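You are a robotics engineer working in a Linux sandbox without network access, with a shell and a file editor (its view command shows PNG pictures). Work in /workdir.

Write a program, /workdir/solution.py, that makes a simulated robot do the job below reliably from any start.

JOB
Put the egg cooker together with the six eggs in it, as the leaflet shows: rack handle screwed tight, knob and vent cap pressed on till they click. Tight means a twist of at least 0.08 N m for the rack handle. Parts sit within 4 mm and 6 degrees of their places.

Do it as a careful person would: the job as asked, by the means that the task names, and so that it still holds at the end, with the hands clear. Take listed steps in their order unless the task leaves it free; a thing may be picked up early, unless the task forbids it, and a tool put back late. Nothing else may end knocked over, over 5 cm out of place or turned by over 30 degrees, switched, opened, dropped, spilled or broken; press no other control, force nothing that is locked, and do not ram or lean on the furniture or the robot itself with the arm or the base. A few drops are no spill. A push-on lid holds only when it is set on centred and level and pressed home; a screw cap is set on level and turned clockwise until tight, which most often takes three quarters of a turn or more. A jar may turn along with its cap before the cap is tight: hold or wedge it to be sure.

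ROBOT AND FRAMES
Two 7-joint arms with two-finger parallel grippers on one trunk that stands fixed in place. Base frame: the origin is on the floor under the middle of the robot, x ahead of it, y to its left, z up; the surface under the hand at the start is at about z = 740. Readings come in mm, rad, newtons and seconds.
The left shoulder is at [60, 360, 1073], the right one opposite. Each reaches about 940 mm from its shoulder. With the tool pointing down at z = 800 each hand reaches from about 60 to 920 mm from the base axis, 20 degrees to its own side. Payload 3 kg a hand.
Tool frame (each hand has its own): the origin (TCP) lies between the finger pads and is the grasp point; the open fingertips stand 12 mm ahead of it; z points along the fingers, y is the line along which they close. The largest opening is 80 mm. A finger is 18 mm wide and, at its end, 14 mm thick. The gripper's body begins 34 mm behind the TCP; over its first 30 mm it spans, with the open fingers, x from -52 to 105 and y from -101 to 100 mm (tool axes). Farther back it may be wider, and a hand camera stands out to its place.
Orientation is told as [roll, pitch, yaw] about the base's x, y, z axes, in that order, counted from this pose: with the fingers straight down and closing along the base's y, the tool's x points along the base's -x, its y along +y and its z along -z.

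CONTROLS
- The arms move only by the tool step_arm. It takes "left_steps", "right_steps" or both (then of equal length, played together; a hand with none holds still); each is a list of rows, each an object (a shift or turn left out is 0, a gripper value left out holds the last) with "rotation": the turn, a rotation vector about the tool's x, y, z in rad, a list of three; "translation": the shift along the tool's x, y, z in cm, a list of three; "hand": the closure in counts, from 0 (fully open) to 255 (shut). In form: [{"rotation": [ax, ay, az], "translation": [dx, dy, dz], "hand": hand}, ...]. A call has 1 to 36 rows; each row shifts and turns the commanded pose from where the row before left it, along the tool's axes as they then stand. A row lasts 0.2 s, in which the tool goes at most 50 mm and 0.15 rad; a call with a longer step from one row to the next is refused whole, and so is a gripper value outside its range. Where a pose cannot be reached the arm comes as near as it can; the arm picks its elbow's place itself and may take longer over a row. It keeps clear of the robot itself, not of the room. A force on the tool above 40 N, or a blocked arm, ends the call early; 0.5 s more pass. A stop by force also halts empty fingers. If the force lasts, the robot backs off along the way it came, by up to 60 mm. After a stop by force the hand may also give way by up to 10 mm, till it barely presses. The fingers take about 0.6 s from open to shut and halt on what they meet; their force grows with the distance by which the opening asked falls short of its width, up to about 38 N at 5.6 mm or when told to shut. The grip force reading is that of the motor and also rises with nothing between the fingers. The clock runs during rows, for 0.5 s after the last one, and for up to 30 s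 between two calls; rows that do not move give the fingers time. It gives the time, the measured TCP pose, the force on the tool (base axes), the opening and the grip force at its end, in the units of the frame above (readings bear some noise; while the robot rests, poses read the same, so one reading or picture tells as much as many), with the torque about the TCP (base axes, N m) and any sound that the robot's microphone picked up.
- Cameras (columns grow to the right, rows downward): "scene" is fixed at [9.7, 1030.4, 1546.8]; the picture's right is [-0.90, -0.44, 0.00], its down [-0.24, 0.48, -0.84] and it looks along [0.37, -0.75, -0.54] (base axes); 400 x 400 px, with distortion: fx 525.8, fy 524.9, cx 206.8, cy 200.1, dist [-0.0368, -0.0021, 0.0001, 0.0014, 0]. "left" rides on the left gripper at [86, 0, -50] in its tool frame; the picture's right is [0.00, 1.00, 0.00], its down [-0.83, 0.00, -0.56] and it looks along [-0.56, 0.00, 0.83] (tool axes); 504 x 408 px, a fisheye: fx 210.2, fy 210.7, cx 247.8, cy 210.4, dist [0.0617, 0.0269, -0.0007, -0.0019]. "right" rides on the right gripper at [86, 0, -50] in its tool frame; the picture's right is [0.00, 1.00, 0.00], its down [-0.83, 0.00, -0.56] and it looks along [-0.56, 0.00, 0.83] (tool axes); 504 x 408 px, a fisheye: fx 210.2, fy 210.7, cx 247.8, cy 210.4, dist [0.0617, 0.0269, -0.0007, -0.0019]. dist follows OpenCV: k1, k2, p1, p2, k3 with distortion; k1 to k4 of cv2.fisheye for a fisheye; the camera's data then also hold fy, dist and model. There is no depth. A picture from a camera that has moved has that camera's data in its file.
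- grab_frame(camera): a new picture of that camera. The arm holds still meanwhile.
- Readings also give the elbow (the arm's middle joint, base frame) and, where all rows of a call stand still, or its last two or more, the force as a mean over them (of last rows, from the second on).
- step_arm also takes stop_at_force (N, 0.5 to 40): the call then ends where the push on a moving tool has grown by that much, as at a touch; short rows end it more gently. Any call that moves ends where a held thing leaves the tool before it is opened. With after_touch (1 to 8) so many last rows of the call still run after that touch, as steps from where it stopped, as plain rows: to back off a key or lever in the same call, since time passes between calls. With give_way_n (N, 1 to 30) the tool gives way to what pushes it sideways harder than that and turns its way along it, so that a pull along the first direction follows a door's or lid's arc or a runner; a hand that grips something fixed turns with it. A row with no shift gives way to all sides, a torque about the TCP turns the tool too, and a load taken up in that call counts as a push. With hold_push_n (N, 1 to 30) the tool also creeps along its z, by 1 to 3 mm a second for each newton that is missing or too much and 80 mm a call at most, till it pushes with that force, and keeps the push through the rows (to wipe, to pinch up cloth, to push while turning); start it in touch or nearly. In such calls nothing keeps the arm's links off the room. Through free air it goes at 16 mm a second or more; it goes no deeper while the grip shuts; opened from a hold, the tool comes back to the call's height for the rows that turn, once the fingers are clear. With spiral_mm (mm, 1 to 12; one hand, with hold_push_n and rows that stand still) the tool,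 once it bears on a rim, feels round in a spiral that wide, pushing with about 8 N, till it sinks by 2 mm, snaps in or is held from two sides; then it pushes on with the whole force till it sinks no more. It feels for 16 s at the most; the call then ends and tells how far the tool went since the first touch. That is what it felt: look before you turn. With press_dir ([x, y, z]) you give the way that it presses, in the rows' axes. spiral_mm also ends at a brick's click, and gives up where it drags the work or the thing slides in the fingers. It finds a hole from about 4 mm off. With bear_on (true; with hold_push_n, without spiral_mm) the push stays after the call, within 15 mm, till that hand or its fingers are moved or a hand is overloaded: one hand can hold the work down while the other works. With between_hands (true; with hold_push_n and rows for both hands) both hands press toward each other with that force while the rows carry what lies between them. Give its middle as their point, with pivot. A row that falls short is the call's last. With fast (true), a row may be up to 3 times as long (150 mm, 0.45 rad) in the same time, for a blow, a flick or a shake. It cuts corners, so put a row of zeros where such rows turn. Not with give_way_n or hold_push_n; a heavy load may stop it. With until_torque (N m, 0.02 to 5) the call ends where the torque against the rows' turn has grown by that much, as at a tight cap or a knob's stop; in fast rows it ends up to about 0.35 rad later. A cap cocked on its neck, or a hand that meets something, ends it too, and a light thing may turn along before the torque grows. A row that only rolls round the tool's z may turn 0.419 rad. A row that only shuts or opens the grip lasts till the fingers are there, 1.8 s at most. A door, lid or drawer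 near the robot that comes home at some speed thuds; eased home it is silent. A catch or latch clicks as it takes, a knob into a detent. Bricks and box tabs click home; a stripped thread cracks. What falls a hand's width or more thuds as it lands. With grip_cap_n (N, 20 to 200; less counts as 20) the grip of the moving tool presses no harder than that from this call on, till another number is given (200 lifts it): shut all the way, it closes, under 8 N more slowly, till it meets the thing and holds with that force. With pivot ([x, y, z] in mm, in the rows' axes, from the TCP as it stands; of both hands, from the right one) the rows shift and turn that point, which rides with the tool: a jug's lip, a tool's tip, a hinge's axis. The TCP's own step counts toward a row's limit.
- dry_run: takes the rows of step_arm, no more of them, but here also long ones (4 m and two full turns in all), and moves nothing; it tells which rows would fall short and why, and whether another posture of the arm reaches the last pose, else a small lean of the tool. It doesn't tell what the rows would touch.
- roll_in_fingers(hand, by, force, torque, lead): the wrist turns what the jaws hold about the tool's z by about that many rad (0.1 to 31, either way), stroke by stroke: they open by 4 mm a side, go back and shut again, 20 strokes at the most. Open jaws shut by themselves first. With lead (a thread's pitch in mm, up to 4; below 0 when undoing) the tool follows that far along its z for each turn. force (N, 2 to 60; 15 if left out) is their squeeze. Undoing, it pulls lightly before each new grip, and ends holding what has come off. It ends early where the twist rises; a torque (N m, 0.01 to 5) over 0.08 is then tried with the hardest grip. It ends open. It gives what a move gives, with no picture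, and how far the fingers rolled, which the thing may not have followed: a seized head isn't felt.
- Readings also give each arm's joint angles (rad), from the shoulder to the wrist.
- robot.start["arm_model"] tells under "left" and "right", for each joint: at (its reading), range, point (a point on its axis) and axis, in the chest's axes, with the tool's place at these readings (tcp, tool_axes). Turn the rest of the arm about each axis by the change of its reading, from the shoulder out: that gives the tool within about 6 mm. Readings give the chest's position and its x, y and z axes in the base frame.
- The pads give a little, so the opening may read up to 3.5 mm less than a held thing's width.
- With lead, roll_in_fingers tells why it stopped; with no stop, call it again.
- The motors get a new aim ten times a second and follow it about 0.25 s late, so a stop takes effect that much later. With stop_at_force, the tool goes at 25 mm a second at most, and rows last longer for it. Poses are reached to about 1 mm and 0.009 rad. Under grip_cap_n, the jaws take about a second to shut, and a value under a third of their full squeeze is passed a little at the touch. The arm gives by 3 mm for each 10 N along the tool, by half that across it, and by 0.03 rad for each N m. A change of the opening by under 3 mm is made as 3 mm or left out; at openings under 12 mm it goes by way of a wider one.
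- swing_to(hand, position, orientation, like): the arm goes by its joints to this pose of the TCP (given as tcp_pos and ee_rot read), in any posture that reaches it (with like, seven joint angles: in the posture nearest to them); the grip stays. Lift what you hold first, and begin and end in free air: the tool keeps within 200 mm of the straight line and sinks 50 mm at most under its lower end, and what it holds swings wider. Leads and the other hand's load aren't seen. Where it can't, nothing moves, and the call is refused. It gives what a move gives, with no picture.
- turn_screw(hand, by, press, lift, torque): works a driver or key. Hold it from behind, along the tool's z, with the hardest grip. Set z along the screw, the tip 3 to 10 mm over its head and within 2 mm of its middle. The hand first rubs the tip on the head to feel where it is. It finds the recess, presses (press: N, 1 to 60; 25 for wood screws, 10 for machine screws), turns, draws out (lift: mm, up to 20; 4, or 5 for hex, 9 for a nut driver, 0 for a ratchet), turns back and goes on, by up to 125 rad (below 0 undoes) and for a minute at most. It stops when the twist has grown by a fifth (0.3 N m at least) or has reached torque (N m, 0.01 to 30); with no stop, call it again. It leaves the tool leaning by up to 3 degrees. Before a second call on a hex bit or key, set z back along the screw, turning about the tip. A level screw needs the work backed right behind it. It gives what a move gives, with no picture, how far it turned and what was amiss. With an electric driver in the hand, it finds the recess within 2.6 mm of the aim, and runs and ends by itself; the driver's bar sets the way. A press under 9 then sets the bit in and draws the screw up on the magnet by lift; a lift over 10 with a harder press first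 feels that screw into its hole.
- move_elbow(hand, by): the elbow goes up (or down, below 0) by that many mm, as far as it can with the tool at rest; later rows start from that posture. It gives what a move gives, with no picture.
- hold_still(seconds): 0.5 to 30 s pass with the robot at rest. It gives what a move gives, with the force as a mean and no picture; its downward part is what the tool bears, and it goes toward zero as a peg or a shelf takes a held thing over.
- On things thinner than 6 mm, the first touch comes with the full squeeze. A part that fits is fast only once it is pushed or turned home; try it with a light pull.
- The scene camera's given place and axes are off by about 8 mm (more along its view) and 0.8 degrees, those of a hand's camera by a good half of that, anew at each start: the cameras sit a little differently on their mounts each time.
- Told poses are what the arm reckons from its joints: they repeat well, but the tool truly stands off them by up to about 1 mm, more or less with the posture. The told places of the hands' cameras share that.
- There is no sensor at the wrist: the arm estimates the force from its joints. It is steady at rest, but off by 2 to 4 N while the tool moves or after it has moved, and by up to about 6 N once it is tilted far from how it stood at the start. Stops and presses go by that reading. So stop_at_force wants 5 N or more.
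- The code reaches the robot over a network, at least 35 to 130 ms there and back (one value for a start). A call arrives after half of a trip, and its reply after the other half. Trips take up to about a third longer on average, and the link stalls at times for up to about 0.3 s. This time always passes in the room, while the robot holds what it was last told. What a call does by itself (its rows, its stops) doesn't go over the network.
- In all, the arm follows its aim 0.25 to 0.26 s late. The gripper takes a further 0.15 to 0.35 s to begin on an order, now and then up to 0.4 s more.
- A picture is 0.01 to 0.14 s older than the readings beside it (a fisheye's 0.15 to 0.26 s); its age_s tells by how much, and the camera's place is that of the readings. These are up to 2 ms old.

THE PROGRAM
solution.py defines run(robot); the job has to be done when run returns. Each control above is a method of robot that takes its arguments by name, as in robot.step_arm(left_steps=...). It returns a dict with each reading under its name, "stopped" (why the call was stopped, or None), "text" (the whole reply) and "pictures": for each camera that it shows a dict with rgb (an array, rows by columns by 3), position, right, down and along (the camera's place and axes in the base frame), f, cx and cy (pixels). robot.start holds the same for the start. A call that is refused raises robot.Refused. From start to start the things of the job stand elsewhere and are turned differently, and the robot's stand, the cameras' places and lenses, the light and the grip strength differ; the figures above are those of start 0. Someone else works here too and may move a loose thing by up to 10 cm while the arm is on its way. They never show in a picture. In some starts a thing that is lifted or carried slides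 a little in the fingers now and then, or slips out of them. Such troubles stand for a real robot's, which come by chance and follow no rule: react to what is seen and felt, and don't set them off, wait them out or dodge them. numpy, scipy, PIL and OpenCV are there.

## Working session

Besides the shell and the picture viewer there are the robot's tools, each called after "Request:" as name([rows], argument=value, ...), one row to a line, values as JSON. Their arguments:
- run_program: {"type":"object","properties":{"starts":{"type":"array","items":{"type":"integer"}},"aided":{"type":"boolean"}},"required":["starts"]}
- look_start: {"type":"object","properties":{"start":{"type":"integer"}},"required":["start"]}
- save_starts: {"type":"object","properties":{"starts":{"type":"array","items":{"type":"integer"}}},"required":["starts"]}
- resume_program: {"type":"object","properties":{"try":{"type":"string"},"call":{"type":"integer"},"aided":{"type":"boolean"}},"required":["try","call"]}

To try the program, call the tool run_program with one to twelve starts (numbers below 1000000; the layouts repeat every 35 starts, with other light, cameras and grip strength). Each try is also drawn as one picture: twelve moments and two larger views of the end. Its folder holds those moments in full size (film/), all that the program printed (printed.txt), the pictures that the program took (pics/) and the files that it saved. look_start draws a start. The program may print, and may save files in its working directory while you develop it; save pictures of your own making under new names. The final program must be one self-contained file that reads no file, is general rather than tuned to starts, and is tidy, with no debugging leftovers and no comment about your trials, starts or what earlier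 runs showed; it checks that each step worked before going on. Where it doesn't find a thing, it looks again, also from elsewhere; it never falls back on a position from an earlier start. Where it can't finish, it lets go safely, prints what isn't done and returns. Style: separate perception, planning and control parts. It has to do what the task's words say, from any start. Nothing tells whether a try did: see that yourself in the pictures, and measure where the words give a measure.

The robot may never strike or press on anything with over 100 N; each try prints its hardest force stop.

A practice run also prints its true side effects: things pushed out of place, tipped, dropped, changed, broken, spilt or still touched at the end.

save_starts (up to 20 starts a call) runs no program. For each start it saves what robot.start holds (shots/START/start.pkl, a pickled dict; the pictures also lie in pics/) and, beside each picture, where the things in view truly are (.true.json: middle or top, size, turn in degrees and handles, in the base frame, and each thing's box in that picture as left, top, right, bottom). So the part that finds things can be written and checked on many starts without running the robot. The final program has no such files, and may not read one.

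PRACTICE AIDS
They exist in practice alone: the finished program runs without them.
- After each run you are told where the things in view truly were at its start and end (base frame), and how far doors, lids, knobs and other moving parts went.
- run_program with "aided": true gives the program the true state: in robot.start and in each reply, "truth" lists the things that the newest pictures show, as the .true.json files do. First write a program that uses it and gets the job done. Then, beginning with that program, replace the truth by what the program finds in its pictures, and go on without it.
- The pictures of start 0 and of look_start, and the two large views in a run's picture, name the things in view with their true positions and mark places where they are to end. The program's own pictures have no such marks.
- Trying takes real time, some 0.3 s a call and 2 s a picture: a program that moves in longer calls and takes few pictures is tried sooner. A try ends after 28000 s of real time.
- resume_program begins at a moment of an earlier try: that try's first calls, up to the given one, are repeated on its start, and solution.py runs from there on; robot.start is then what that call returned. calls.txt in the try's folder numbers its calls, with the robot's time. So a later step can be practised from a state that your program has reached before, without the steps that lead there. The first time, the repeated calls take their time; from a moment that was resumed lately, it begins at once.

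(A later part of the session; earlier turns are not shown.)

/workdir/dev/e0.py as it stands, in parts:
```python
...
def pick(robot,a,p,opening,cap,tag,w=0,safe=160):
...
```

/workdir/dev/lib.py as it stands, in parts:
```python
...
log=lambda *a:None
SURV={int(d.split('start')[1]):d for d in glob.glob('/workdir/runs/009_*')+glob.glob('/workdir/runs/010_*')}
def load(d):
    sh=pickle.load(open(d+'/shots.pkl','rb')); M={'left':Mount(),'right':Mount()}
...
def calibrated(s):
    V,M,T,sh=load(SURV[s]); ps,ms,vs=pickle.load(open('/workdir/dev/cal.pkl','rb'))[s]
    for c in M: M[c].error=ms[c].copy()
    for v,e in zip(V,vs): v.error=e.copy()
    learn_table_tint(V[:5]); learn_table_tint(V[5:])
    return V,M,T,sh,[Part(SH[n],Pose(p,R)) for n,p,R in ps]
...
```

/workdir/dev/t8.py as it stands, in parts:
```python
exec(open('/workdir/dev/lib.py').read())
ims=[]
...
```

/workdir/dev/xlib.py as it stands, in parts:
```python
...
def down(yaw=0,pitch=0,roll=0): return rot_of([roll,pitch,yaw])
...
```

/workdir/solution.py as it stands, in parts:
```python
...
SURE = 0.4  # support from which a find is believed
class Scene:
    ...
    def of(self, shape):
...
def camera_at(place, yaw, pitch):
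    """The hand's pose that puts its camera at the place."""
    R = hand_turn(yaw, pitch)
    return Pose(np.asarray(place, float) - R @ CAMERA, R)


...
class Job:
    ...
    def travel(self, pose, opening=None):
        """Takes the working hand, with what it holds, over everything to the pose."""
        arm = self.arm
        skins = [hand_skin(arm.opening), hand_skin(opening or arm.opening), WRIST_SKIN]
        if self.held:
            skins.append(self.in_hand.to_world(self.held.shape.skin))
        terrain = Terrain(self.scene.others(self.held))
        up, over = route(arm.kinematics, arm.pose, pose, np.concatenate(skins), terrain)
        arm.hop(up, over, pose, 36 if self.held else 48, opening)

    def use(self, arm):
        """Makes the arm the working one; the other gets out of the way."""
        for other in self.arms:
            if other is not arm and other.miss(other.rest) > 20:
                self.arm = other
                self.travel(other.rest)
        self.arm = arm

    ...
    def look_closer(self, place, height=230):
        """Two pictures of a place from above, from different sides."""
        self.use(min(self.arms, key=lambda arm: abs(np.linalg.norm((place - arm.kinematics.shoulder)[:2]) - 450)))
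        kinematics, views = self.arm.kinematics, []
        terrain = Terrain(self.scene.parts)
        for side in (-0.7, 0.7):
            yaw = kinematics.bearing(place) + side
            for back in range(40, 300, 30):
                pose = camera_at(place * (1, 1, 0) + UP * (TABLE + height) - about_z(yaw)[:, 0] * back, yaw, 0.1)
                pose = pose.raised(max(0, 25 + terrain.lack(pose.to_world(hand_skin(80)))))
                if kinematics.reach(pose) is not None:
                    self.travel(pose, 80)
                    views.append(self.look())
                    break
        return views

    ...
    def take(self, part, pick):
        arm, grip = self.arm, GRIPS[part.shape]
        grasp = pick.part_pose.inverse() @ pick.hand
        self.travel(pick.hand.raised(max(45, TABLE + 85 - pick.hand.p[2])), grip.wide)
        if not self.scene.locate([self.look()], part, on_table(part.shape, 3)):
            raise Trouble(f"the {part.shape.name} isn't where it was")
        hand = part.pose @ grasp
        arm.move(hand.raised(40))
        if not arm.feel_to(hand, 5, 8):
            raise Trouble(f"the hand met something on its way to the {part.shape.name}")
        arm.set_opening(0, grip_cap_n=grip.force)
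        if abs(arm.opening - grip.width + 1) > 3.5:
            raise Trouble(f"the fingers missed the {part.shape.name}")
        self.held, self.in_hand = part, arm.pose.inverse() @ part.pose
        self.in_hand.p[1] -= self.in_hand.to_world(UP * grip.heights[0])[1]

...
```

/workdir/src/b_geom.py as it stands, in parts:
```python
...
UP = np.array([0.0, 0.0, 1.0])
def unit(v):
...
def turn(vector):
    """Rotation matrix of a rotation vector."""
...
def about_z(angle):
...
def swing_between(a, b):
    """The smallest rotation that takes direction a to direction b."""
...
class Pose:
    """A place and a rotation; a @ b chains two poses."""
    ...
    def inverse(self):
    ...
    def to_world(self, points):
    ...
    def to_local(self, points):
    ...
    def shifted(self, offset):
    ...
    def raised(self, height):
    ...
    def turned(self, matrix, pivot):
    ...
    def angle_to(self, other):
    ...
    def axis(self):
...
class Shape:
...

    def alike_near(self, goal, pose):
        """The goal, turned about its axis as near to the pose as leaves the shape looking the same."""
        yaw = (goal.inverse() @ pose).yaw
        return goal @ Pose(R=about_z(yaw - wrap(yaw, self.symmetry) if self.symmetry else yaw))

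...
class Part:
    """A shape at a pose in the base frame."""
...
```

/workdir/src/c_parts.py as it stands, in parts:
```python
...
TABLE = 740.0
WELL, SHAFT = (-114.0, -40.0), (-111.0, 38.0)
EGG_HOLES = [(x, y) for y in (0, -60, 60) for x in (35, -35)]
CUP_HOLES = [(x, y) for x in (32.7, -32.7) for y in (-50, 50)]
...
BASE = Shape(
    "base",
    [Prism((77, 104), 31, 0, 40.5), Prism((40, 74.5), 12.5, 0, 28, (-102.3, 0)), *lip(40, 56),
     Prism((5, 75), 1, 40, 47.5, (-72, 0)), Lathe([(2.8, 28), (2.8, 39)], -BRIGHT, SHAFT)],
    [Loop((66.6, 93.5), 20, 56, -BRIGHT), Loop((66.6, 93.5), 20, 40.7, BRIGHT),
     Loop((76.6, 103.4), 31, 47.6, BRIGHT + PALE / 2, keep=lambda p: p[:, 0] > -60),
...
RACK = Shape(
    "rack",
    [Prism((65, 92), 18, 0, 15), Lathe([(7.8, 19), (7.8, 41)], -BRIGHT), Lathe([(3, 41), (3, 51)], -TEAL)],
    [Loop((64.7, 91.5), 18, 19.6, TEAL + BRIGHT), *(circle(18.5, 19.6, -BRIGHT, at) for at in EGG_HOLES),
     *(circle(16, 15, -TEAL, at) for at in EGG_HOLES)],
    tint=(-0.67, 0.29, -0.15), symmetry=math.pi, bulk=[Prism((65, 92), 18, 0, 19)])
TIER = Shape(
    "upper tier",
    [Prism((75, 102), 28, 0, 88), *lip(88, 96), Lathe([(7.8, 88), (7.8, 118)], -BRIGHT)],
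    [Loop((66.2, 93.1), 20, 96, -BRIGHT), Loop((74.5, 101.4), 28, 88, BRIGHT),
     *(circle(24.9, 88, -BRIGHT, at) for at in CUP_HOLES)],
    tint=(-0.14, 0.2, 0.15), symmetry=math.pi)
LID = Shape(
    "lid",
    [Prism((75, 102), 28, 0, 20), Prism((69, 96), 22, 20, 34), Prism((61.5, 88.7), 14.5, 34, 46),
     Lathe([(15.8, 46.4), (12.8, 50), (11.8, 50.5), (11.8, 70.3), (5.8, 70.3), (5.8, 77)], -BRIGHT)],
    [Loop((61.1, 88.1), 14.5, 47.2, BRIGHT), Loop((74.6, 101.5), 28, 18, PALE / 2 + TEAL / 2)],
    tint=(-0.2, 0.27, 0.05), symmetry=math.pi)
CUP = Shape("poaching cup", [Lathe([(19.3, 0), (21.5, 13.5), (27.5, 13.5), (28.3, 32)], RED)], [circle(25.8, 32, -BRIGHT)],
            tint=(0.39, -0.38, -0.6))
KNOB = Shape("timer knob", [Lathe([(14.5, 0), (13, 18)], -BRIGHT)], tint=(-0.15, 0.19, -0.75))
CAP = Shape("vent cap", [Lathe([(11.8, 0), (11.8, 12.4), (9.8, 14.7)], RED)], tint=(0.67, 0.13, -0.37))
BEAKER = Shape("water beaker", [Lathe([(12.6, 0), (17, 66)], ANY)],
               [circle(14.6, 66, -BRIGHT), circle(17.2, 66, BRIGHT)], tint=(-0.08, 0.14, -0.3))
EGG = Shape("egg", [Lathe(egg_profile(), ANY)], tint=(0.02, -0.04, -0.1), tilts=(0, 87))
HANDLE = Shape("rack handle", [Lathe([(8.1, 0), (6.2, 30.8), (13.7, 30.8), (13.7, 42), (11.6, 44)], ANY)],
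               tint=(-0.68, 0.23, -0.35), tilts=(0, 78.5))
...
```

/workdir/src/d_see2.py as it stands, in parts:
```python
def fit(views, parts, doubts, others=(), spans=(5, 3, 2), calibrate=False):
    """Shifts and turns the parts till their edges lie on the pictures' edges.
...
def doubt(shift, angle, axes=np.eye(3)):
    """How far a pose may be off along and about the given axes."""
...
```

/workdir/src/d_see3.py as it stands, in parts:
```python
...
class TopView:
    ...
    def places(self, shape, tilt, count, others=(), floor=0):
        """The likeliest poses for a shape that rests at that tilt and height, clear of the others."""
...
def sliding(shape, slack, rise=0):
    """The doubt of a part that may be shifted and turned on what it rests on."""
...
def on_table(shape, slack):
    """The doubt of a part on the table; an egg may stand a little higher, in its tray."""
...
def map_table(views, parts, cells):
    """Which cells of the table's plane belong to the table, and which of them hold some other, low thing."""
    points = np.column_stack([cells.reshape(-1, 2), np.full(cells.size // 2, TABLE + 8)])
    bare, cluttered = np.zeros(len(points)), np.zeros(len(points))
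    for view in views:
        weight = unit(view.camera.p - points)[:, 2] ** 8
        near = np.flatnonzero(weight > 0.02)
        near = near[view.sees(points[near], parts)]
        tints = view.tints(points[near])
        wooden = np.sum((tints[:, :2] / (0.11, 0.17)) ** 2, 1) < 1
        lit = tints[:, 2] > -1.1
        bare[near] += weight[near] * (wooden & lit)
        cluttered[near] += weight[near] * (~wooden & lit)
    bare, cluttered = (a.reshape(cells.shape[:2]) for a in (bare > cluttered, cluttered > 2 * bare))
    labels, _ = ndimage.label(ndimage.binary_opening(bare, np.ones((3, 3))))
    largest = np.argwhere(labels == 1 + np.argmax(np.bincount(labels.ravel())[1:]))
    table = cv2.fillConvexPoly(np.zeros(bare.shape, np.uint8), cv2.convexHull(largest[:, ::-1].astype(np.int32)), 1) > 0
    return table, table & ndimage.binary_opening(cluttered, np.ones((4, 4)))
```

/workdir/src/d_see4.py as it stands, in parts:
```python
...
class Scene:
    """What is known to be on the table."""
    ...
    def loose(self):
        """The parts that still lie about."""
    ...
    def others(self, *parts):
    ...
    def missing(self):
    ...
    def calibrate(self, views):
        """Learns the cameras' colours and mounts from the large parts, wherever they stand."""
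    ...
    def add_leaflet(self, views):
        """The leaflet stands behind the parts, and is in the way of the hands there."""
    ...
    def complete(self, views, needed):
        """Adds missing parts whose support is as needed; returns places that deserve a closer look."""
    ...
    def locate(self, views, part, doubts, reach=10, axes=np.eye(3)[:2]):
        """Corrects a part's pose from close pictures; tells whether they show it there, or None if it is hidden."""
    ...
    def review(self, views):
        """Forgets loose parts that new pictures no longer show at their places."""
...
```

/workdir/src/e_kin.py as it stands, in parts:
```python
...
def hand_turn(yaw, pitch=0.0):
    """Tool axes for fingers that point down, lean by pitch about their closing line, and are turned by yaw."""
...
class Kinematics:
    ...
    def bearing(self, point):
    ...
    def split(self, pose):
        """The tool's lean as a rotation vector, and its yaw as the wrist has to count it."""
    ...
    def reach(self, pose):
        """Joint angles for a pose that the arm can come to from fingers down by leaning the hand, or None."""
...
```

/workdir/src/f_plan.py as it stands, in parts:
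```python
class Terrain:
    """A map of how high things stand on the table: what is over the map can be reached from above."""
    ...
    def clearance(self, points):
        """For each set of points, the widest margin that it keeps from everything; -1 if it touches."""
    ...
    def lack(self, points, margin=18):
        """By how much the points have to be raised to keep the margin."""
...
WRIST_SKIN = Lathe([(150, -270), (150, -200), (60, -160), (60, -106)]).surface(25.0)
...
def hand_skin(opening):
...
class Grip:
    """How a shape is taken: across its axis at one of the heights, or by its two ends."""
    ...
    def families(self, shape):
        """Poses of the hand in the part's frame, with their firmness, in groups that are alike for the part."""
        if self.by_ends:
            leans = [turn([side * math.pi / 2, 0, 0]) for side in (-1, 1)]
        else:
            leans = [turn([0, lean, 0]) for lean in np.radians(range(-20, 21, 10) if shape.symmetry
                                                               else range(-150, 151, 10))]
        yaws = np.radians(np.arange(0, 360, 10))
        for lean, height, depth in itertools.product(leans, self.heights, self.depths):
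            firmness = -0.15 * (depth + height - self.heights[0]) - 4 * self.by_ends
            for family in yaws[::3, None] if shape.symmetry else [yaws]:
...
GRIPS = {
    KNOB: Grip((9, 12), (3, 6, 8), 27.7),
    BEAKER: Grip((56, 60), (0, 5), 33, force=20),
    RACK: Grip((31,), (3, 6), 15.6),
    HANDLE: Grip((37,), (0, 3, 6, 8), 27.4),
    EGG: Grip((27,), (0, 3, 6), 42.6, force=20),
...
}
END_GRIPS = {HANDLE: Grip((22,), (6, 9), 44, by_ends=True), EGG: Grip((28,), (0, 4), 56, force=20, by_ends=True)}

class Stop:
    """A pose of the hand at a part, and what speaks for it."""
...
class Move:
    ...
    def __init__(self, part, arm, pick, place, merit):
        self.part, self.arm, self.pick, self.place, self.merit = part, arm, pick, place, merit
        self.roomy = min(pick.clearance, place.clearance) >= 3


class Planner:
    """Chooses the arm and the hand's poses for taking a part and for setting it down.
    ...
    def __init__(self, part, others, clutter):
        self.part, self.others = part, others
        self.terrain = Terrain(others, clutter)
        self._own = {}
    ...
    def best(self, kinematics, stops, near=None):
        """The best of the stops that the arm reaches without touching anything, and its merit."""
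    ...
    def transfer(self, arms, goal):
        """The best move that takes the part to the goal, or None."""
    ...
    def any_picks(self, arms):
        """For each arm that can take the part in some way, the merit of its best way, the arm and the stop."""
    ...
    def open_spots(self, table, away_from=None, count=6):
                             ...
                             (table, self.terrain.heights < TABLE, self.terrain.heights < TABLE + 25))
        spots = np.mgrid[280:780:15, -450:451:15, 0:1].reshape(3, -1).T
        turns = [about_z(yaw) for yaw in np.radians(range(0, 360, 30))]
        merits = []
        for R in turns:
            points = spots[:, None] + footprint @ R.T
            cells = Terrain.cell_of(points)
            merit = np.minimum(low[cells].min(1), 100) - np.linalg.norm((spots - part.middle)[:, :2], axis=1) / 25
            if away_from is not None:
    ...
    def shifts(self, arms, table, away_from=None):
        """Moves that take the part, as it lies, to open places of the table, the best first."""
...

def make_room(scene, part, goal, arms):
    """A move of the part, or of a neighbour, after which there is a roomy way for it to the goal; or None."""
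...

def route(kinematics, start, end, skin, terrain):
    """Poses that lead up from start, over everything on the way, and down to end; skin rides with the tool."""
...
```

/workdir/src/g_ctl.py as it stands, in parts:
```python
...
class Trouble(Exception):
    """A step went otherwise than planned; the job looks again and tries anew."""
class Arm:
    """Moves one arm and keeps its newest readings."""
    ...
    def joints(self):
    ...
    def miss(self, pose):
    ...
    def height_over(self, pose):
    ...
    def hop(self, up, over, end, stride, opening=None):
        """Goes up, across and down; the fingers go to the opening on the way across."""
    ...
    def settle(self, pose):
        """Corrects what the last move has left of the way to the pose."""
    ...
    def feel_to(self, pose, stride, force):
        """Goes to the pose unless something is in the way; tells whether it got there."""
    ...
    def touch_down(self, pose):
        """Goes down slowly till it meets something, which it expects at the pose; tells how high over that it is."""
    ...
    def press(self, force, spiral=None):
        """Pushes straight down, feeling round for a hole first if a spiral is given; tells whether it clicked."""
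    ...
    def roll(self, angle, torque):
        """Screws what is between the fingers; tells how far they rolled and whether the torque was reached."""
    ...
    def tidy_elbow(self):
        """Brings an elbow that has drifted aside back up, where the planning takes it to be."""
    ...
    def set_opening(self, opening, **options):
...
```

View /workdir/v/a.png

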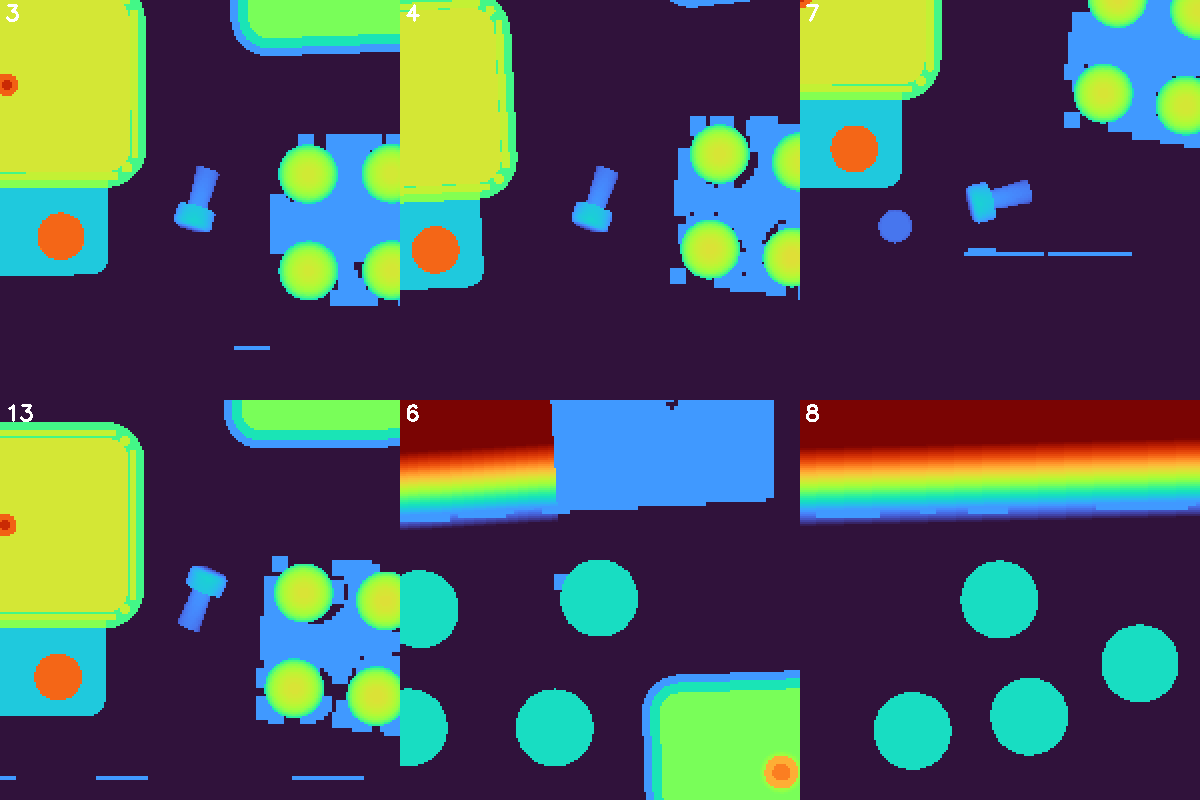

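```bash
cd /workdir; python3 - <<'E'
def sub(p,pairs):
    s=open(p).read()
    for a,b in pairs:
        assert a in s,(p,a); s=s.replace(a,b)
    open(p,'w').write(s)
sub('src/d_see3.py',[("return table, table & ndimage.binary_opening(cluttered, np.ones((4, 4)))","return table, ndimage.binary_opening(cluttered & ndimage.binary_erosion(table, iterations=5), np.ones((4, 4)))")])
s=open('src/f_plan.py').read()
a=s.index("def make_room"); b=s.index("def route")
s=s[:a]+s[b:]
s=s.replace("leans = [turn([side * math.pi / 2, 0, 0]) for side in (-1, 1)]","leans = [turn([side * roll, 0, 0]) for side in (-1, 1) for roll in np.radians((80, 85, 90, 95, 100))]")
s=s.replace("""        self.part, self.arm, self.pick, self.place, self.merit = part, arm, pick, place, merit
        self.roomy = min(pick.clearance, place.clearance) >= 3
""","""        self.part, self.arm, self.pick, self.place, self.merit = part, arm, pick, place, merit
        self.clearance = min(pick.clearance, place.clearance)
        self.seat = None  # none where the part is only moved on the table
""")
s=s.replace("""        self.part, self.others = part, others
""","""        self.part = part
""")
s=s.replace("""        spots = np.mgrid[280:780:15, -450:451:15, 0:1].reshape(3, -1).T
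""","""        spots = np.mgrid[280:780:15, -450:451:15, 0:1].reshape(3, -1).T
        effort = (np.linalg.norm((spots - part.middle)[:, :2], axis=1) / 25
                  + np.maximum(np.linalg.norm(np.abs(spots) - (0, 200, 0), axis=1) - 620, 0) / 2)
""").replace("merit = np.minimum(low[cells].min(1), 100) - np.linalg.norm((spots - part.middle)[:, :2], axis=1) / 25","merit = np.minimum(low[cells].min(1), 100) - effort")
s=s.replace("Grip((22,), (6, 9), 44, by_ends=True)","Grip((22,), (3, 6), 44.5, by_ends=True)")
open('src/f_plan.py','w').write(s)
E
cat > src/f_plan2.py <<'E'


class Seat:
    """Where a part belongs: on the part of which other seat, and at which point of it."""

    def __init__(self, shape, on=None, point=(0, 0, 0), entry=0, press=0):
        self.shape, self.on, self.local = shape, on, Pose(point)
        self.entry = entry  # height over the seat at which the part meets the rim or the pin
        self.press = press  # force that makes it click home
        self.part = None
        self.done = False  # the part is in it, and fast if it has to be

    @property
    def goal(self):
        return (self.on.part.pose if self.on.part else self.on.goal) @ self.local

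    def holds(self, part, tolerance=(4.0, 0.11)):
        """Whether the part, as it was measured, sits right."""
        right = Part(self.shape, self.shape.alike_near(self.goal, part.pose))
        return np.linalg.norm(part.middle - right.middle) < tolerance[0] and part.pose.angle_to(right.pose) < tolerance[1]


def leaflet_steps():
    """The seats in the leaflet's order."""
    base = Seat(BASE)
    rack, tier = Seat(RACK, base, (0, 0, 40), 16), Seat(TIER, base, (0, 0, 47.8), 9)
    lid = Seat(LID, tier, (0, 0, 87.7), 8)
    return [base, Seat(KNOB, base, (*SHAFT, 29.5), 10, press=24), Seat(BEAKER, base, (*WELL, 14), 14),
            rack, Seat(HANDLE, rack, (0, 0, 41), 11), *(Seat(EGG, rack, (*hole, 5), 6) for hole in EGG_HOLES),
            tier, *(Seat(CUP, tier, (*hole, 74), 13) for hole in CUP_HOLES),
            lid, Seat(CAP, lid, (0, 0, 70.5), 7, press=24)]


class Strategy:
    """Chooses what to move next: the part whose turn it is, or first one that has to make room."""

    ROOMY, CRAMPED = 3.0, 1.5  # clearances of the hand that are wanted, and that will do

    def __init__(self, scene, seats):
        self.scene, self.seats = scene, seats
        self.within_reach = []  # loose parts that the growing cooker won't wall in
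        self.shifted = []

    def next_move(self, arms):
        """The next move, or None if there is no way."""
        seats = [seat for seat in self.seats if not seat.part]
        seats = [seat for seat in seats if seat.shape is seats[0].shape]
        parts = [part for part in self.scene.loose() if part.shape is seats[0].shape]
        move = self._rescue(arms, seats[0].shape) or self._direct(arms, parts, seats, self.scene.clutter)
        if move is None or move.seat and move.clearance < self.ROOMY:
            needs = (self.ROOMY,) if move else (self.ROOMY, self.CRAMPED)
            ways = (self._make_room(arms, part, seats[0].goal, need) for need in needs for part in parts)
            move = next(filter(None, ways), None) or move or self._direct(arms, parts, seats, None)
        if move and not move.seat:
            self.shifted.append(move.part)
        return move

    def _planner(self, part, others=None):
        return Planner(part, self.scene.others(part) if others is None else others, self.scene.clutter)

    def _direct(self, arms, parts, seats, clutter):
        """The best move of one of the parts into one of the seats; what lies on its side goes first."""
        planners = [Planner(part, self.scene.others(part), clutter) for part in parts]
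        moves = []
        for seat in seats:
            for move in filter(None, (planner.transfer(arms, seat.goal) for planner in planners)):
                move.seat = seat
                moves.append(move)
            if any(move.clearance >= self.ROOMY for move in moves):
                break
        return max(moves, default=None,
                   key=lambda move: (move.clearance >= self.ROOMY, move.part.pose.tilt > 0.5, move.merit))

    def _shifts(self, arms, part, away_from=None):
        if self.shifted.count(part) >= 2:
            return ()
        return self._planner(part).shifts(arms, self.scene.table, away_from)

    def _make_room(self, arms, part, goal, need):
        """A shift of the part, or of a neighbour, after which it can go to the goal with the needed clearance."""
        def clears(mover, pose):
            """Whether it can with the mover at the pose, or gone if that is None."""
            moved = [Part(mover.shape, pose)] if pose else []
            subject, extra = (moved[0], []) if mover is part else (part, moved)
            move = self._planner(subject, self.scene.others(part, mover) + extra).transfer(arms, goal)
            return move is not None and move.clearance >= need

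        neighbours = [other for other in self.scene.loose() if other is not part
                      and np.linalg.norm((other.middle - part.middle)[:2]) < 130 + other.shape.radius]
        neighbours.sort(key=lambda other: (other.shape is EGG, np.linalg.norm(other.middle - part.middle)))
        for mover in [part, *neighbours]:
            if mover is part or clears(mover, None):
                for move in self._shifts(arms, mover, None if mover is part else part):
                    if move.clearance >= need and clears(mover, move.place.part_pose):
                        return move
        return None

    def _rescue(self, arms, due):
        """A shift of a part that would be walled in by the time its turn comes."""
        for part in self.scene.loose():
            if part in self.within_reach or part.shape.symmetry or part.shape is due:
                continue
            last = max(i for i, seat in enumerate(self.seats) if seat.shape is part.shape)
            coming = [Part(seat.shape, seat.goal) for seat in self.seats[:last] if not seat.part]
            gone = [other for other in self.scene.loose() if any(other.shape is new.shape for new in coming)]
            world = self.scene.others(part, *gone) + coming

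            def room(pose):
                picks = self._planner(Part(part.shape, pose), world).any_picks(arms)
                return max((pick.clearance for _, _, pick in picks), default=0)

            left = room(part.pose)
            if left >= self.ROOMY:
                self.within_reach.append(part)
                continue
            for move in self._shifts(arms, part):
                if move.clearance > left and room(move.place.part_pose) >= self.ROOMY:
                    return move
        return None
E
cat > src/h_job.py <<'E'


# =============================================================================
# The job
# =============================================================================

CAMERA = np.array([86.0, 0.0, -50.0])  # in the tool's axes

# Where the left hand's camera surveys the table from: x, y, height, yaw and pitch in degrees.
SURVEY = [(360, 340, 340, 0, 15), (660, 340, 385, -70, 15), (630, 120, 385, -10, 8),
          (520, 230, 385, -150, 10), (360, 70, 340, 40, 15)]
TIGHT = 0.15  # N m, for the rack handle


def camera_at(place, yaw, pitch):
    """The hand's pose that puts its camera at the place."""
    R = hand_turn(yaw, pitch)
    return Pose(np.asarray(place, float) - R @ CAMERA, R)


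class Load:
    """A part between the fingers."""

    def __init__(self, part, pick, hand):
        self.part, self.grip, self.origin = part, pick.grip, part.pose
        self.in_hand = hand.inverse() @ part.pose
        self.in_hand.p[1] -= self.in_hand.to_world(UP * self.grip.heights[0])[1]


class Job:
    def __init__(self, robot):
        self.arms = [Arm(robot, "left"), Arm(robot, "right")]
        self.arm = self.arms[0]
        self.scene = Scene()
        self.seats = leaflet_steps()
        self.strategy = Strategy(self.scene, self.seats)
        self.load = None
        self.doubted = None  # a part that the last close look failed to show

    # -- getting about

    def travel(self, pose, opening=None):
        """Takes the working hand, with what it holds, over everything to the pose."""
        arm, load = self.arm, self.load
        skins = [hand_skin(arm.opening), hand_skin(opening or arm.opening), WRIST_SKIN]
        if load:
            skins.append(load.in_hand.to_world(load.part.shape.skin))
        terrain = Terrain(self.scene.others(load and load.part))
        up, over = route(arm.kinematics, arm.pose, pose, np.concatenate(skins), terrain)
        arm.hop(up, over, pose, 36 if load else 48, opening)

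    def use(self, arm):
        """Makes the arm the working one; the other gets out of the way."""
        for other in self.arms:
            if other is not arm and other.miss(other.rest) > 20:
                self.arm = other
                self.travel(other.rest)
        self.arm = arm

    # -- finding things

    def overview(self, shift=0):
        """Pictures of the whole table, from both hands."""
        views = []
        for arm in self.arms:
            self.use(arm)
            sign = arm.kinematics.sign
            for x, y, height, yaw, pitch in SURVEY:
                place = (x - shift, sign * (y + shift), TABLE + height)
                self.travel(camera_at(place, math.radians(sign * yaw), math.radians(pitch)), 80)
                views.append(arm.look())
        return views

    def look_closer(self, place, height=270):
        """Two pictures of a place from above, from different sides."""
        self.use(min(self.arms, key=lambda arm: abs(np.linalg.norm((place - arm.kinematics.shoulder)[:2]) - 450)
                     - 100 * (arm is self.arm)))
        kinematics, views = self.arm.kinematics, []
        terrain = Terrain(self.scene.parts)
        for side in (-0.8, 0.8):
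            yaw = kinematics.bearing(place) + side
            for back in range(80, 320, 30):
                pose = camera_at(place * (1, 1, 0) + UP * (TABLE + height) - about_z(yaw)[:, 0] * back, yaw, 0.1)
                pose = pose.raised(max(0, 25 + terrain.lack(pose.to_world(hand_skin(80)))))
                if kinematics.reach(pose) is not None:
                    self.travel(pose, 80)
                    views.append(self.arm.look())
                    break
        return views

    def find_missing(self, views):
        """Adds missing parts that the pictures show, with a closer look where they leave a doubt."""
        hints = self.scene.complete(views, SURE)
        for hint in hints:
            views += self.look_closer(hint)
        if hints:
            self.scene.complete(views, LIKELY)

    def survey(self):
        """Finds all parts, and learns the cameras' mounts and where the table is free."""
        scene, views = self.scene, []
        for shift in (0, 40):
            views += self.overview(shift)
            scene.calibrate(views)
            if scene.parts:
                scene.add_leaflet(views)
                self.find_missing(views)
            if not scene.missing():
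                break
        if not scene.of(BASE):
            raise Trouble("the cooker's base is nowhere to be seen")
        fit(views, scene.parts, [on_table(part.shape, 2) for part in scene.parts], spans=(2, 2), calibrate=True)
        cells = np.dstack(np.mgrid[:Terrain.SIZE[0]:2, :Terrain.SIZE[1]:2]) * Terrain.CELL + Terrain.CORNER
        scene.table, scene.clutter = (np.kron(mask, np.ones((2, 2), bool))
                                      for mask in map_table(views, scene.parts, cells))
        self.seats[0].part, self.seats[0].done = scene.of(BASE)[0], True

    def look_again(self, place):
        """Brings the scene up to date round a place, and farther off if something is missing then."""
        for look in (lambda: self.look_closer(place), self.overview):
            views = look()
            self.scene.review(views)
            self.find_missing(views)
            if not self.scene.missing():
                break

    # -- taking

    def reach_for(self, part, pick):
        """Brings the open fingers round the part, with a last look just before they get there."""
        arm = self.arm
        top = part.pose.to_world(part.shape.skin)[:, 2].max()
        tips = pick.hand.to_world(hand_skin(pick.grip.wide))[:, 2].min()
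        self.travel(pick.hand.raised(top + 10 - tips), pick.grip.wide)
        arm.tidy_elbow()
        seen = self.scene.locate([arm.look()], part, sliding(part.shape, 3, 0.3))
        found_anew = self.doubted and self.doubted.shape is part.shape and \
            np.linalg.norm(self.doubted.middle - part.middle) < 4
        self.doubted = None
        if not seen and not found_anew:
            self.doubted = Part(part.shape, part.pose)
            raise Trouble(f"the {part.shape.name} isn't where it was")
        hand = part.shape.alike_near(part.pose, pick.part_pose) @ pick.grasp
        if np.linalg.norm(hand.p - pick.hand.p) > max(pick.clearance, 4):
            raise Trouble(f"the {part.shape.name} has shifted")
        arm.settle(hand.raised(top + 6 - tips))
        if not arm.feel_to(hand, 5, 8):
            arm.move(arm.pose.raised(30))
            raise Trouble(f"the hand met something on its way to the {part.shape.name}")

    def take(self, part, pick):
        arm, grip = self.arm, pick.grip
        self.reach_for(part, pick)
        arm.set_opening(0, grip_cap_n=grip.force)
        if abs(arm.opening - grip.width + 1) > 3.5:
            self.open_and_rise(max(grip.wide, arm.opening + 8))
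            raise Trouble(f"the fingers missed the {part.shape.name}")
        self.load = Load(part, pick, arm.pose)
        arm.move(arm.pose.raised(15), 5)
        self.check_hold()

    def check_hold(self):
        if self.arm.opening < self.load.grip.width - 8:
            part, self.load = self.load.part, None
            self.scene.parts.remove(part)
            raise Trouble(f"the {part.shape.name} slipped out of the fingers")

    # -- setting down

    def measure_load(self, view):
        """Sees how the held part lies in the fingers now."""
        load, axes = self.load, view.hand.R
        load.part.pose = view.hand @ load.in_hand
        slide = doubt((1.5, 0.5, 1.5), (0.01, 0.06, 0.02), axes)
        if not self.scene.locate([view], load.part, slide, 0):
            self.scene.locate([view], load.part, 3 * slide, 12, axes.T[::2])
        load.in_hand = view.hand.inverse() @ load.part.pose

    def aim(self, place, seat=None):
        """Holds the part just over the place, looks, and tells the hand's pose that sets it down there."""
        arm, load, part = self.arm, self.load, self.load.part
        entry = seat.entry if seat else 0
        # An egg has to pass the head of the rack handle.
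        aside = seat.goal.R @ unit(seat.local.p * (1, 1, 0)) * 6 if seat and part.shape is EGG else 0
        for _ in range(2):
            self.travel(place.hand.raised(entry + 25).shifted(aside))
            self.check_hold()
            view = arm.look()
            self.measure_load(view)
            if seat and self.scene.locate([view], seat.on.part, sliding(seat.on.shape, 1.5, 0.5), 5) is False:
                log('  carrier not seen')  #DEV
            goal = seat.goal if seat else place.part_pose
            hand = part.shape.alike_near(goal, part.pose) @ load.in_hand.inverse()
            if np.linalg.norm(hand.p - place.hand.p) < 4 and hand.angle_to(place.hand) < 0.08:
                break
            planner = Planner(part, self.scene.others(part), self.scene.clutter)
            _, place = planner.best(arm.kinematics, planner.places(load.in_hand.inverse(), load.grip, goal), hand)
            log('  replanned', place and place.clearance)  #DEV
            if place is None:
                raise Trouble(f"the {part.shape.name} can't be set down as it lies in the fingers")
            hand = place.hand
        arm.move(hand.raised(entry + 6), 10)
        arm.settle(hand.raised(entry + 6))
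        return hand

    def open_and_rise(self, opening):
        self.arm.set_opening(min(opening, 80))
        self.arm.move(self.arm.pose.raised(20), 5)
        self.arm.move(self.arm.pose.raised(25))

    def let_go(self):
        """Opens the fingers and rises; tells whether the part is seen where it was set down."""
        load, self.load = self.load, None
        load.part.pose = self.arm.pose @ load.in_hand
        self.open_and_rise(load.grip.loose)
        return self.scene.locate([self.arm.look()], load.part, doubt(1.5, 0.04), 0)

    def set_aside(self, place):
        """Sets the held part down on the table."""
        part = self.load.part
        height = self.arm.touch_down(self.aim(place))
        log('  touch', round(height, 1))  #DEV
        self.check_hold()
        seen = self.let_go()
        part.pose = part.shape.settled(part.pose, place.part_pose)
        if not seen:
            raise Trouble(f"the {part.shape.name} didn't stay where it was set down")

    def insert(self, seat, place):
        """Brings the held part into its seat; tells whether it clicked."""
        arm = self.arm
        for attempt in range(3):
            hand = self.aim(place, seat)
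            height, clicked = arm.touch_down(hand), False
            log('  touch', round(height, 1))  #DEV
            if seat.press or seat.shape is HANDLE or attempt and height > seat.entry / 2:
                clicked = arm.press(seat.press or 8, spiral=3 + attempt)
                log('  pressed', clicked, (arm.pose.p - hand.p).round(1))  #DEV
            self.check_hold()
            if clicked or arm.height_over(hand) < seat.entry / 2:
                return clicked or seat.press > 0 and arm.press(30)
        raise Trouble(f"the {seat.shape.name} doesn't go into its seat")

    def fill(self, seat, place):
        part = self.load.part
        clicked = self.insert(seat, place)
        seen = self.let_go()
        log('SEATED', seat.shape.name, seen, seat.goal.to_local(part.middle).round(1) - part.shape.middle, round(np.degrees((seat.goal.inverse() @ part.pose).tilt), 1), 'q3', self.arm.joints[2])  #DEV
        if not clicked and not (seen and seat.holds(part, (6, 0.11) if seat.shape is HANDLE else (4, 0.11))):
            self.scene.locate(self.look_closer(part.middle, part.middle[2] - TABLE + 150), part, doubt(2, 0.06), 4)
            if not seat.holds(part):
                raise Trouble(f"the {part.shape.name} doesn't sit right")
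        seat.part, part.on = part, seat.on.part
        seat.done = clicked or not (seat.press or seat.shape is HANDLE)

    # -- making fast

    def over_axis(self, part, height):
        """The hand's pose with the fingers straight down on the part's axis, and the wrist in mid range."""
        kinematics = self.arm.kinematics
        return Pose(part.pose.to_world(UP * height),
                    hand_turn(kinematics.bearing(part.pose.p) - kinematics.sign * math.pi / 4))

    def push_home(self, seat):
        """Presses a part that hasn't clicked yet from above, with shut fingers."""
        arm, part = self.arm, seat.part
        hand = self.over_axis(part, part.shape.height + 12)
        self.travel(hand.raised(10), 1)
        arm.touch_down(hand)
        clicked = arm.press(30)
        sunk = arm.height_over(self.over_axis(Part(seat.shape, seat.goal), part.shape.height + 12)) < 1.5
        arm.move(arm.pose.raised(30))
        if not clicked and not sunk:
            raise Trouble(f"the {part.shape.name} doesn't click home")

    def screw(self, seat):
        """Turns the handle till it is tight; one that binds at once is undone and begun anew."""
        arm, part = self.arm, seat.part
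        self.scene.move(part, seat.goal.raised(3))
        self.reach_for(part, Stop(self.over_axis(part, 37), part.pose, GRIPS[HANDLE], 6))
        for _ in range(4):
            rolled, tight = arm.roll(28, TIGHT)
            log('  roll', rolled, tight, arm.pose.p, arm.reply.get('heard'))  #DEV
            if tight and rolled > 4:
                break
            if tight:
                arm.roll(-6, 2 * TIGHT)
        self.open_and_rise(GRIPS[HANDLE].wide)
        self.scene.move(part, seat.goal)
        view = arm.look()
        for carrier in (seat.on.on.part, seat.on.part):
            self.scene.locate([view], carrier, sliding(carrier.shape, 3), 6)
        arm.tidy_elbow()
        if not tight or not self.scene.locate([view], part, doubt(1.5, 0.03), 0):
            raise Trouble("the rack handle doesn't get tight")

    # -- the order of work

    def step(self):
        """Does the next thing that is to be done."""
        seat = next(seat for seat in self.seats if not seat.done)
        if seat.part:
            (self.screw if seat.shape is HANDLE else self.push_home)(seat)
            seat.done = True
            return
        move = self.strategy.next_move({arm: 1.0 * (arm is self.arm) for arm in self.arms})
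        if move is None:
            raise Trouble(f"there is no way to bring the {seat.shape.name} to its seat")
        log('plan', move.part.shape.name, 'seat' if move.seat else 'SHIFT', move.arm.side, round(move.merit, 1), [(s.clearance, s.hand.p.round(), round(np.degrees(np.arccos(-s.hand.axis[2]))), round(np.degrees(move.arm.kinematics.split(s.hand)[1]))) for s in (move.pick, move.place)])  #DEV
        self.use(move.arm)
        self.take(move.part, move.pick)
        if move.seat:
            self.fill(move.seat, move.place)
        else:
            self.set_aside(move.place)

    def put_back(self):
        """Frees the hand after a trouble: what it still holds goes back to where it came from."""
        if self.load:
            self.check_hold()
            load = self.load
            self.set_aside(Stop(load.origin @ load.in_hand.inverse(), load.origin, load.grip, 0))

    def work(self):
        """Goes through the steps; after a trouble it frees the hand, looks again and goes on."""
        self.survey()
        troubles, unsure = 0, None
        while not all(seat.done for seat in self.seats):
            try:
                if unsure is not None:
                    self.put_back()
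                    self.look_again(unsure)
                    unsure = None
                self.step()
            except Trouble as trouble:
                log('TROUBLE', trouble)  #DEV
                troubles, unsure = troubles + 1, self.arm.pose.p
                if troubles > 12:
                    raise

    def withdraw(self):
        """Sets down what is still held and takes both hands out of the way."""
        for action in (self.put_back, lambda: self.use(None)):
            try:
                action()
            except Trouble as trouble:
                print(f"While withdrawing: {trouble}.")


def run(robot):
    job = Job(robot)
    try:
        job.work()
    except Trouble as trouble:
        undone = dict.fromkeys(seat.shape.name for seat in job.seats[1:] if not seat.done)
        print(f"Stopped: {trouble}. Not done: {', '.join(undone)}.")
    job.withdraw()
E
python3 - <<'E'
p='/workdir/src/b_geom.py'; s=open(p).read()
s=s.replace('''    def alike_near(self''','''    def settled(self, pose, like):
        """The pose with the tilt and the height of another pose, and its own place and heading."""
        middle = pose.to_world(self.middle)
        heading = math.atan2(np.cross(like.axis, pose.axis)[2], like.axis[:2] @ pose.axis[:2]) * (like.tilt > 0.5)
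        pose = pose.turned(swing_between(pose.axis, about_z(heading) @ like.axis), middle)
        return pose.raised(like.to_world(self.middle)[2] - middle[2])

    def alike_near(self''')
open(p,'w').write(s)
p='/workdir/dev/lib.py'; s=open(p).read()
s=s.replace("glob.glob('/workdir/runs/010_*')}","glob.glob('/workdir/runs/010_*')}\nSURV.update({int(d.split('start')[1]):d for d in glob.glob('/workdir/runs/013_*') if int(d.split('start')[1]) not in SURV})")
s=s.replace("    V,M,T,sh=load(SURV[s]); ps,ms,vs","    V,M,T,sh=load(SURV[s]); V=V[:10]; ps,ms,vs")
open(p,'w').write(s)
E
cat > dev/t.py <<'E'
exec(open('/workdir/dev/lib.py').read())
res={}; L=[]
log=lambda *a:L.append(a)
for s in sorted(SURV)[int(sys.argv[1])::2]:
    V,M,T,sh=load(SURV[s]); V=V[:10]; t=time.time(); L.clear(); sc=Scene(); sc.calibrate(V); n=len(sc.parts); sc.add_leaflet(V); sc.complete(V,0.2); P=sc.parts
    T=list({(t_['name'],tuple(t_['centre'])):t_ for p in sh[:10] for t_ in p['truth']}.values())
    fit(V,P,[on_table(p.shape,2) for p in P],spans=(2,2),calibrate=True)
    err=[(t_['name'][-4:],round(float(min(np.linalg.norm(p.middle-t_['centre']) for p in P)),1)) for t_ in T if 'base' not in t_['name']]
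    ez=[round(min(P,key=lambda p:np.linalg.norm(p.middle-t_['centre'])).middle[2]-t_['centre'][2],1) for t_ in T if 'fresh' in t_['name']]
    print(s,'%.0fs'%(time.time()-t),n,'leaf',[(float(a),b[:2]) for a,b in L[0][1][:1]],' '.join('%s%.2f%s'%(l[1][-3:],l[2],'L'*bool(l[4]>.1)) for l in L[1:] if l[2]<.6 or l[4]>.1),[e for e in err if e[1]>2.5],'ez',np.array(ez),flush=True)
    res[s]=([(p.shape.name,p.pose.p,p.pose.R) for p in P],{c:m.error for c,m in M.items()},[v.error for v in V])
pickle.dump(res,open('/tmp/res%s.pkl'%sys.argv[1],'wb'))
E
export OMP_NUM_THREADS=1; (python3 dev/t.py 0 & python3 dev/t.py 1; wait) 2>&1 | sort -n; python3 -c "
import pickle;r={};[r.update(pickle.load(open('/tmp/res%d.pkl'%i,'rb'))) for i in (0,1)];pickle.dump(r,open('/workdir/dev/cal.pkl','wb'))"; rm -f dev/clut*.pkl
```

```text
0 19s 8 leaf [(0.81, array([871.,  28.]))] dle0.77L egg0.59 [] ez [-0.6 -1.6  0.2 -1.  -1.1 -1.3]
1 19s 8 leaf [(0.8, array([804.,  77.]))] ker0.56 [(' egg', 2.6)] ez [-1.7 -1.8 -1.4 -1.8  0.  -1.6]
2 19s 8 leaf [(0.83, array([919., -22.]))] ker0.48 dle0.82L egg0.36 [('rack', 3.0), (' egg', 3.6)] ez [-1.1 -0.8 -1.2 -0.3 -0.9 -3.5]
3 19s 8 leaf [(0.79, array([946.,  35.]))] dle0.86L [] ez [-2.4 -2.2 -1.3 -2.2 -0.6 -0.9]
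4 18s 8 leaf [(0.89, array([911., -93.]))] ker0.51 dle0.84L [] ez [-0.4 -1.   0.1 -1.8  0.2 -1.1]
5 19s 8 leaf [(0.76, array([980., -56.]))] dle0.84L [] ez [-1.6 -1.1 -0.6 -0.9 -0.6 -0.3]
6 17s 8 leaf [(0.78, array([1001.,  -53.]))] dle0.86L [] ez [-0.4  0.  -0.8 -0.6 -0.6  0.2]
7 18s 8 leaf [(0.87, array([969.,  12.]))] dle0.82L [] ez [-1.3 -0.1 -1.8 -1.3 -0.8 -0.5]
8 19s 8 leaf [(0.88, array([991.,  86.]))]  [] ez [-1.6 -0.7 -1.8 -1.3 -1.7 -1. ]
9 18s 8 leaf [(0.9, array([1018.,  -47.]))] dle0.86L [] ez [-1.1 -1.1 -1.3 -1.  -1.3 -0.5]
10 18s 8 leaf [(0.89, array([927., -80.]))] egg0.58 egg0.50 [(' egg', 5.4)] ez [-1.  -1.  -1.  -1.  -1.7 -1.9]
11 18s 8 leaf [(0.85, array([968.,   9.]))]  [] ez [-0.4 -0.9 -1.1 -1.2 -0.7 -0.9]
12 18s 8 leaf [(0.76, array([920.,  -2.]))] egg0.54 [] ez [-1.6 -0.7 -1.5 -1.7 -1.  -1.6]
13 18s 8 leaf [(0.7, array([ 961., -161.]))] ker0.56 dle0.87L [(' egg', 2.8)] ez [-1.1 -1.1 -1.  -0.6 -0.8 -0.6]
14 18s 8 leaf [(0.86, array([ 903., -114.]))] dle0.86L egg0.56 [] ez [-0.2 -1.8 -1.  -1.3 -2.1 -1.1]
19 19s 8 leaf [(0.82, array([874., -15.]))] dle0.80L egg0.59 [(' egg', 6.9)] ez [-1.7 -1.7 -0.5 -1.6 -1.1  6.8]
```

```bash
cd /workdir; ls; ls src dev runs | head -150; wc -l src/*
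```

```text
dev
pics
runs
shots
solution.py
src
start0
v
dev:
cal.pkl
cam.py
dbg.py
dims.pkl
dims.py
e0.py
e1.py
e2.py
eggs.py
lib.py
mk.sh
mont.py
sh.py
shapes_dev.py
t.py
t2.py
t3.py
t4.py
t5.py
t6.py
t7.py
t8.py
tab.py
xlib.py

runs:
003_start0
004_start0
005_start0
006_start0
007_start0
008_start0
009_start1
009_start19
009_start2
009_start3
010_start0
010_start10
010_start11
010_start12
010_start13
010_start14
010_start4
010_start5
010_start6
010_start7
010_start8
010_start9
011_start12
011_start2
011_start5
012_start1
012_start10
012_start11
012_start12
012_start2
012_start5

src:
a_head.py
b_geom.py
c_parts.py
d_see.py
d_see2.py
d_see3.py
d_see4.py
e_kin.py
f_plan.py
f_plan2.py
g_ctl.py
h_job.py
   17 src/a_head.py
  283 src/b_geom.py
   74 src/c_parts.py
  151 src/d_see.py
   50 src/d_see2.py
  210 src/d_see3.py
   99 src/d_see4.py
  101 src/e_kin.py
  255 src/f_plan.py
  119 src/f_plan2.py
  135 src/g_ctl.py
  357 src/h_job.py
 1851 total
```

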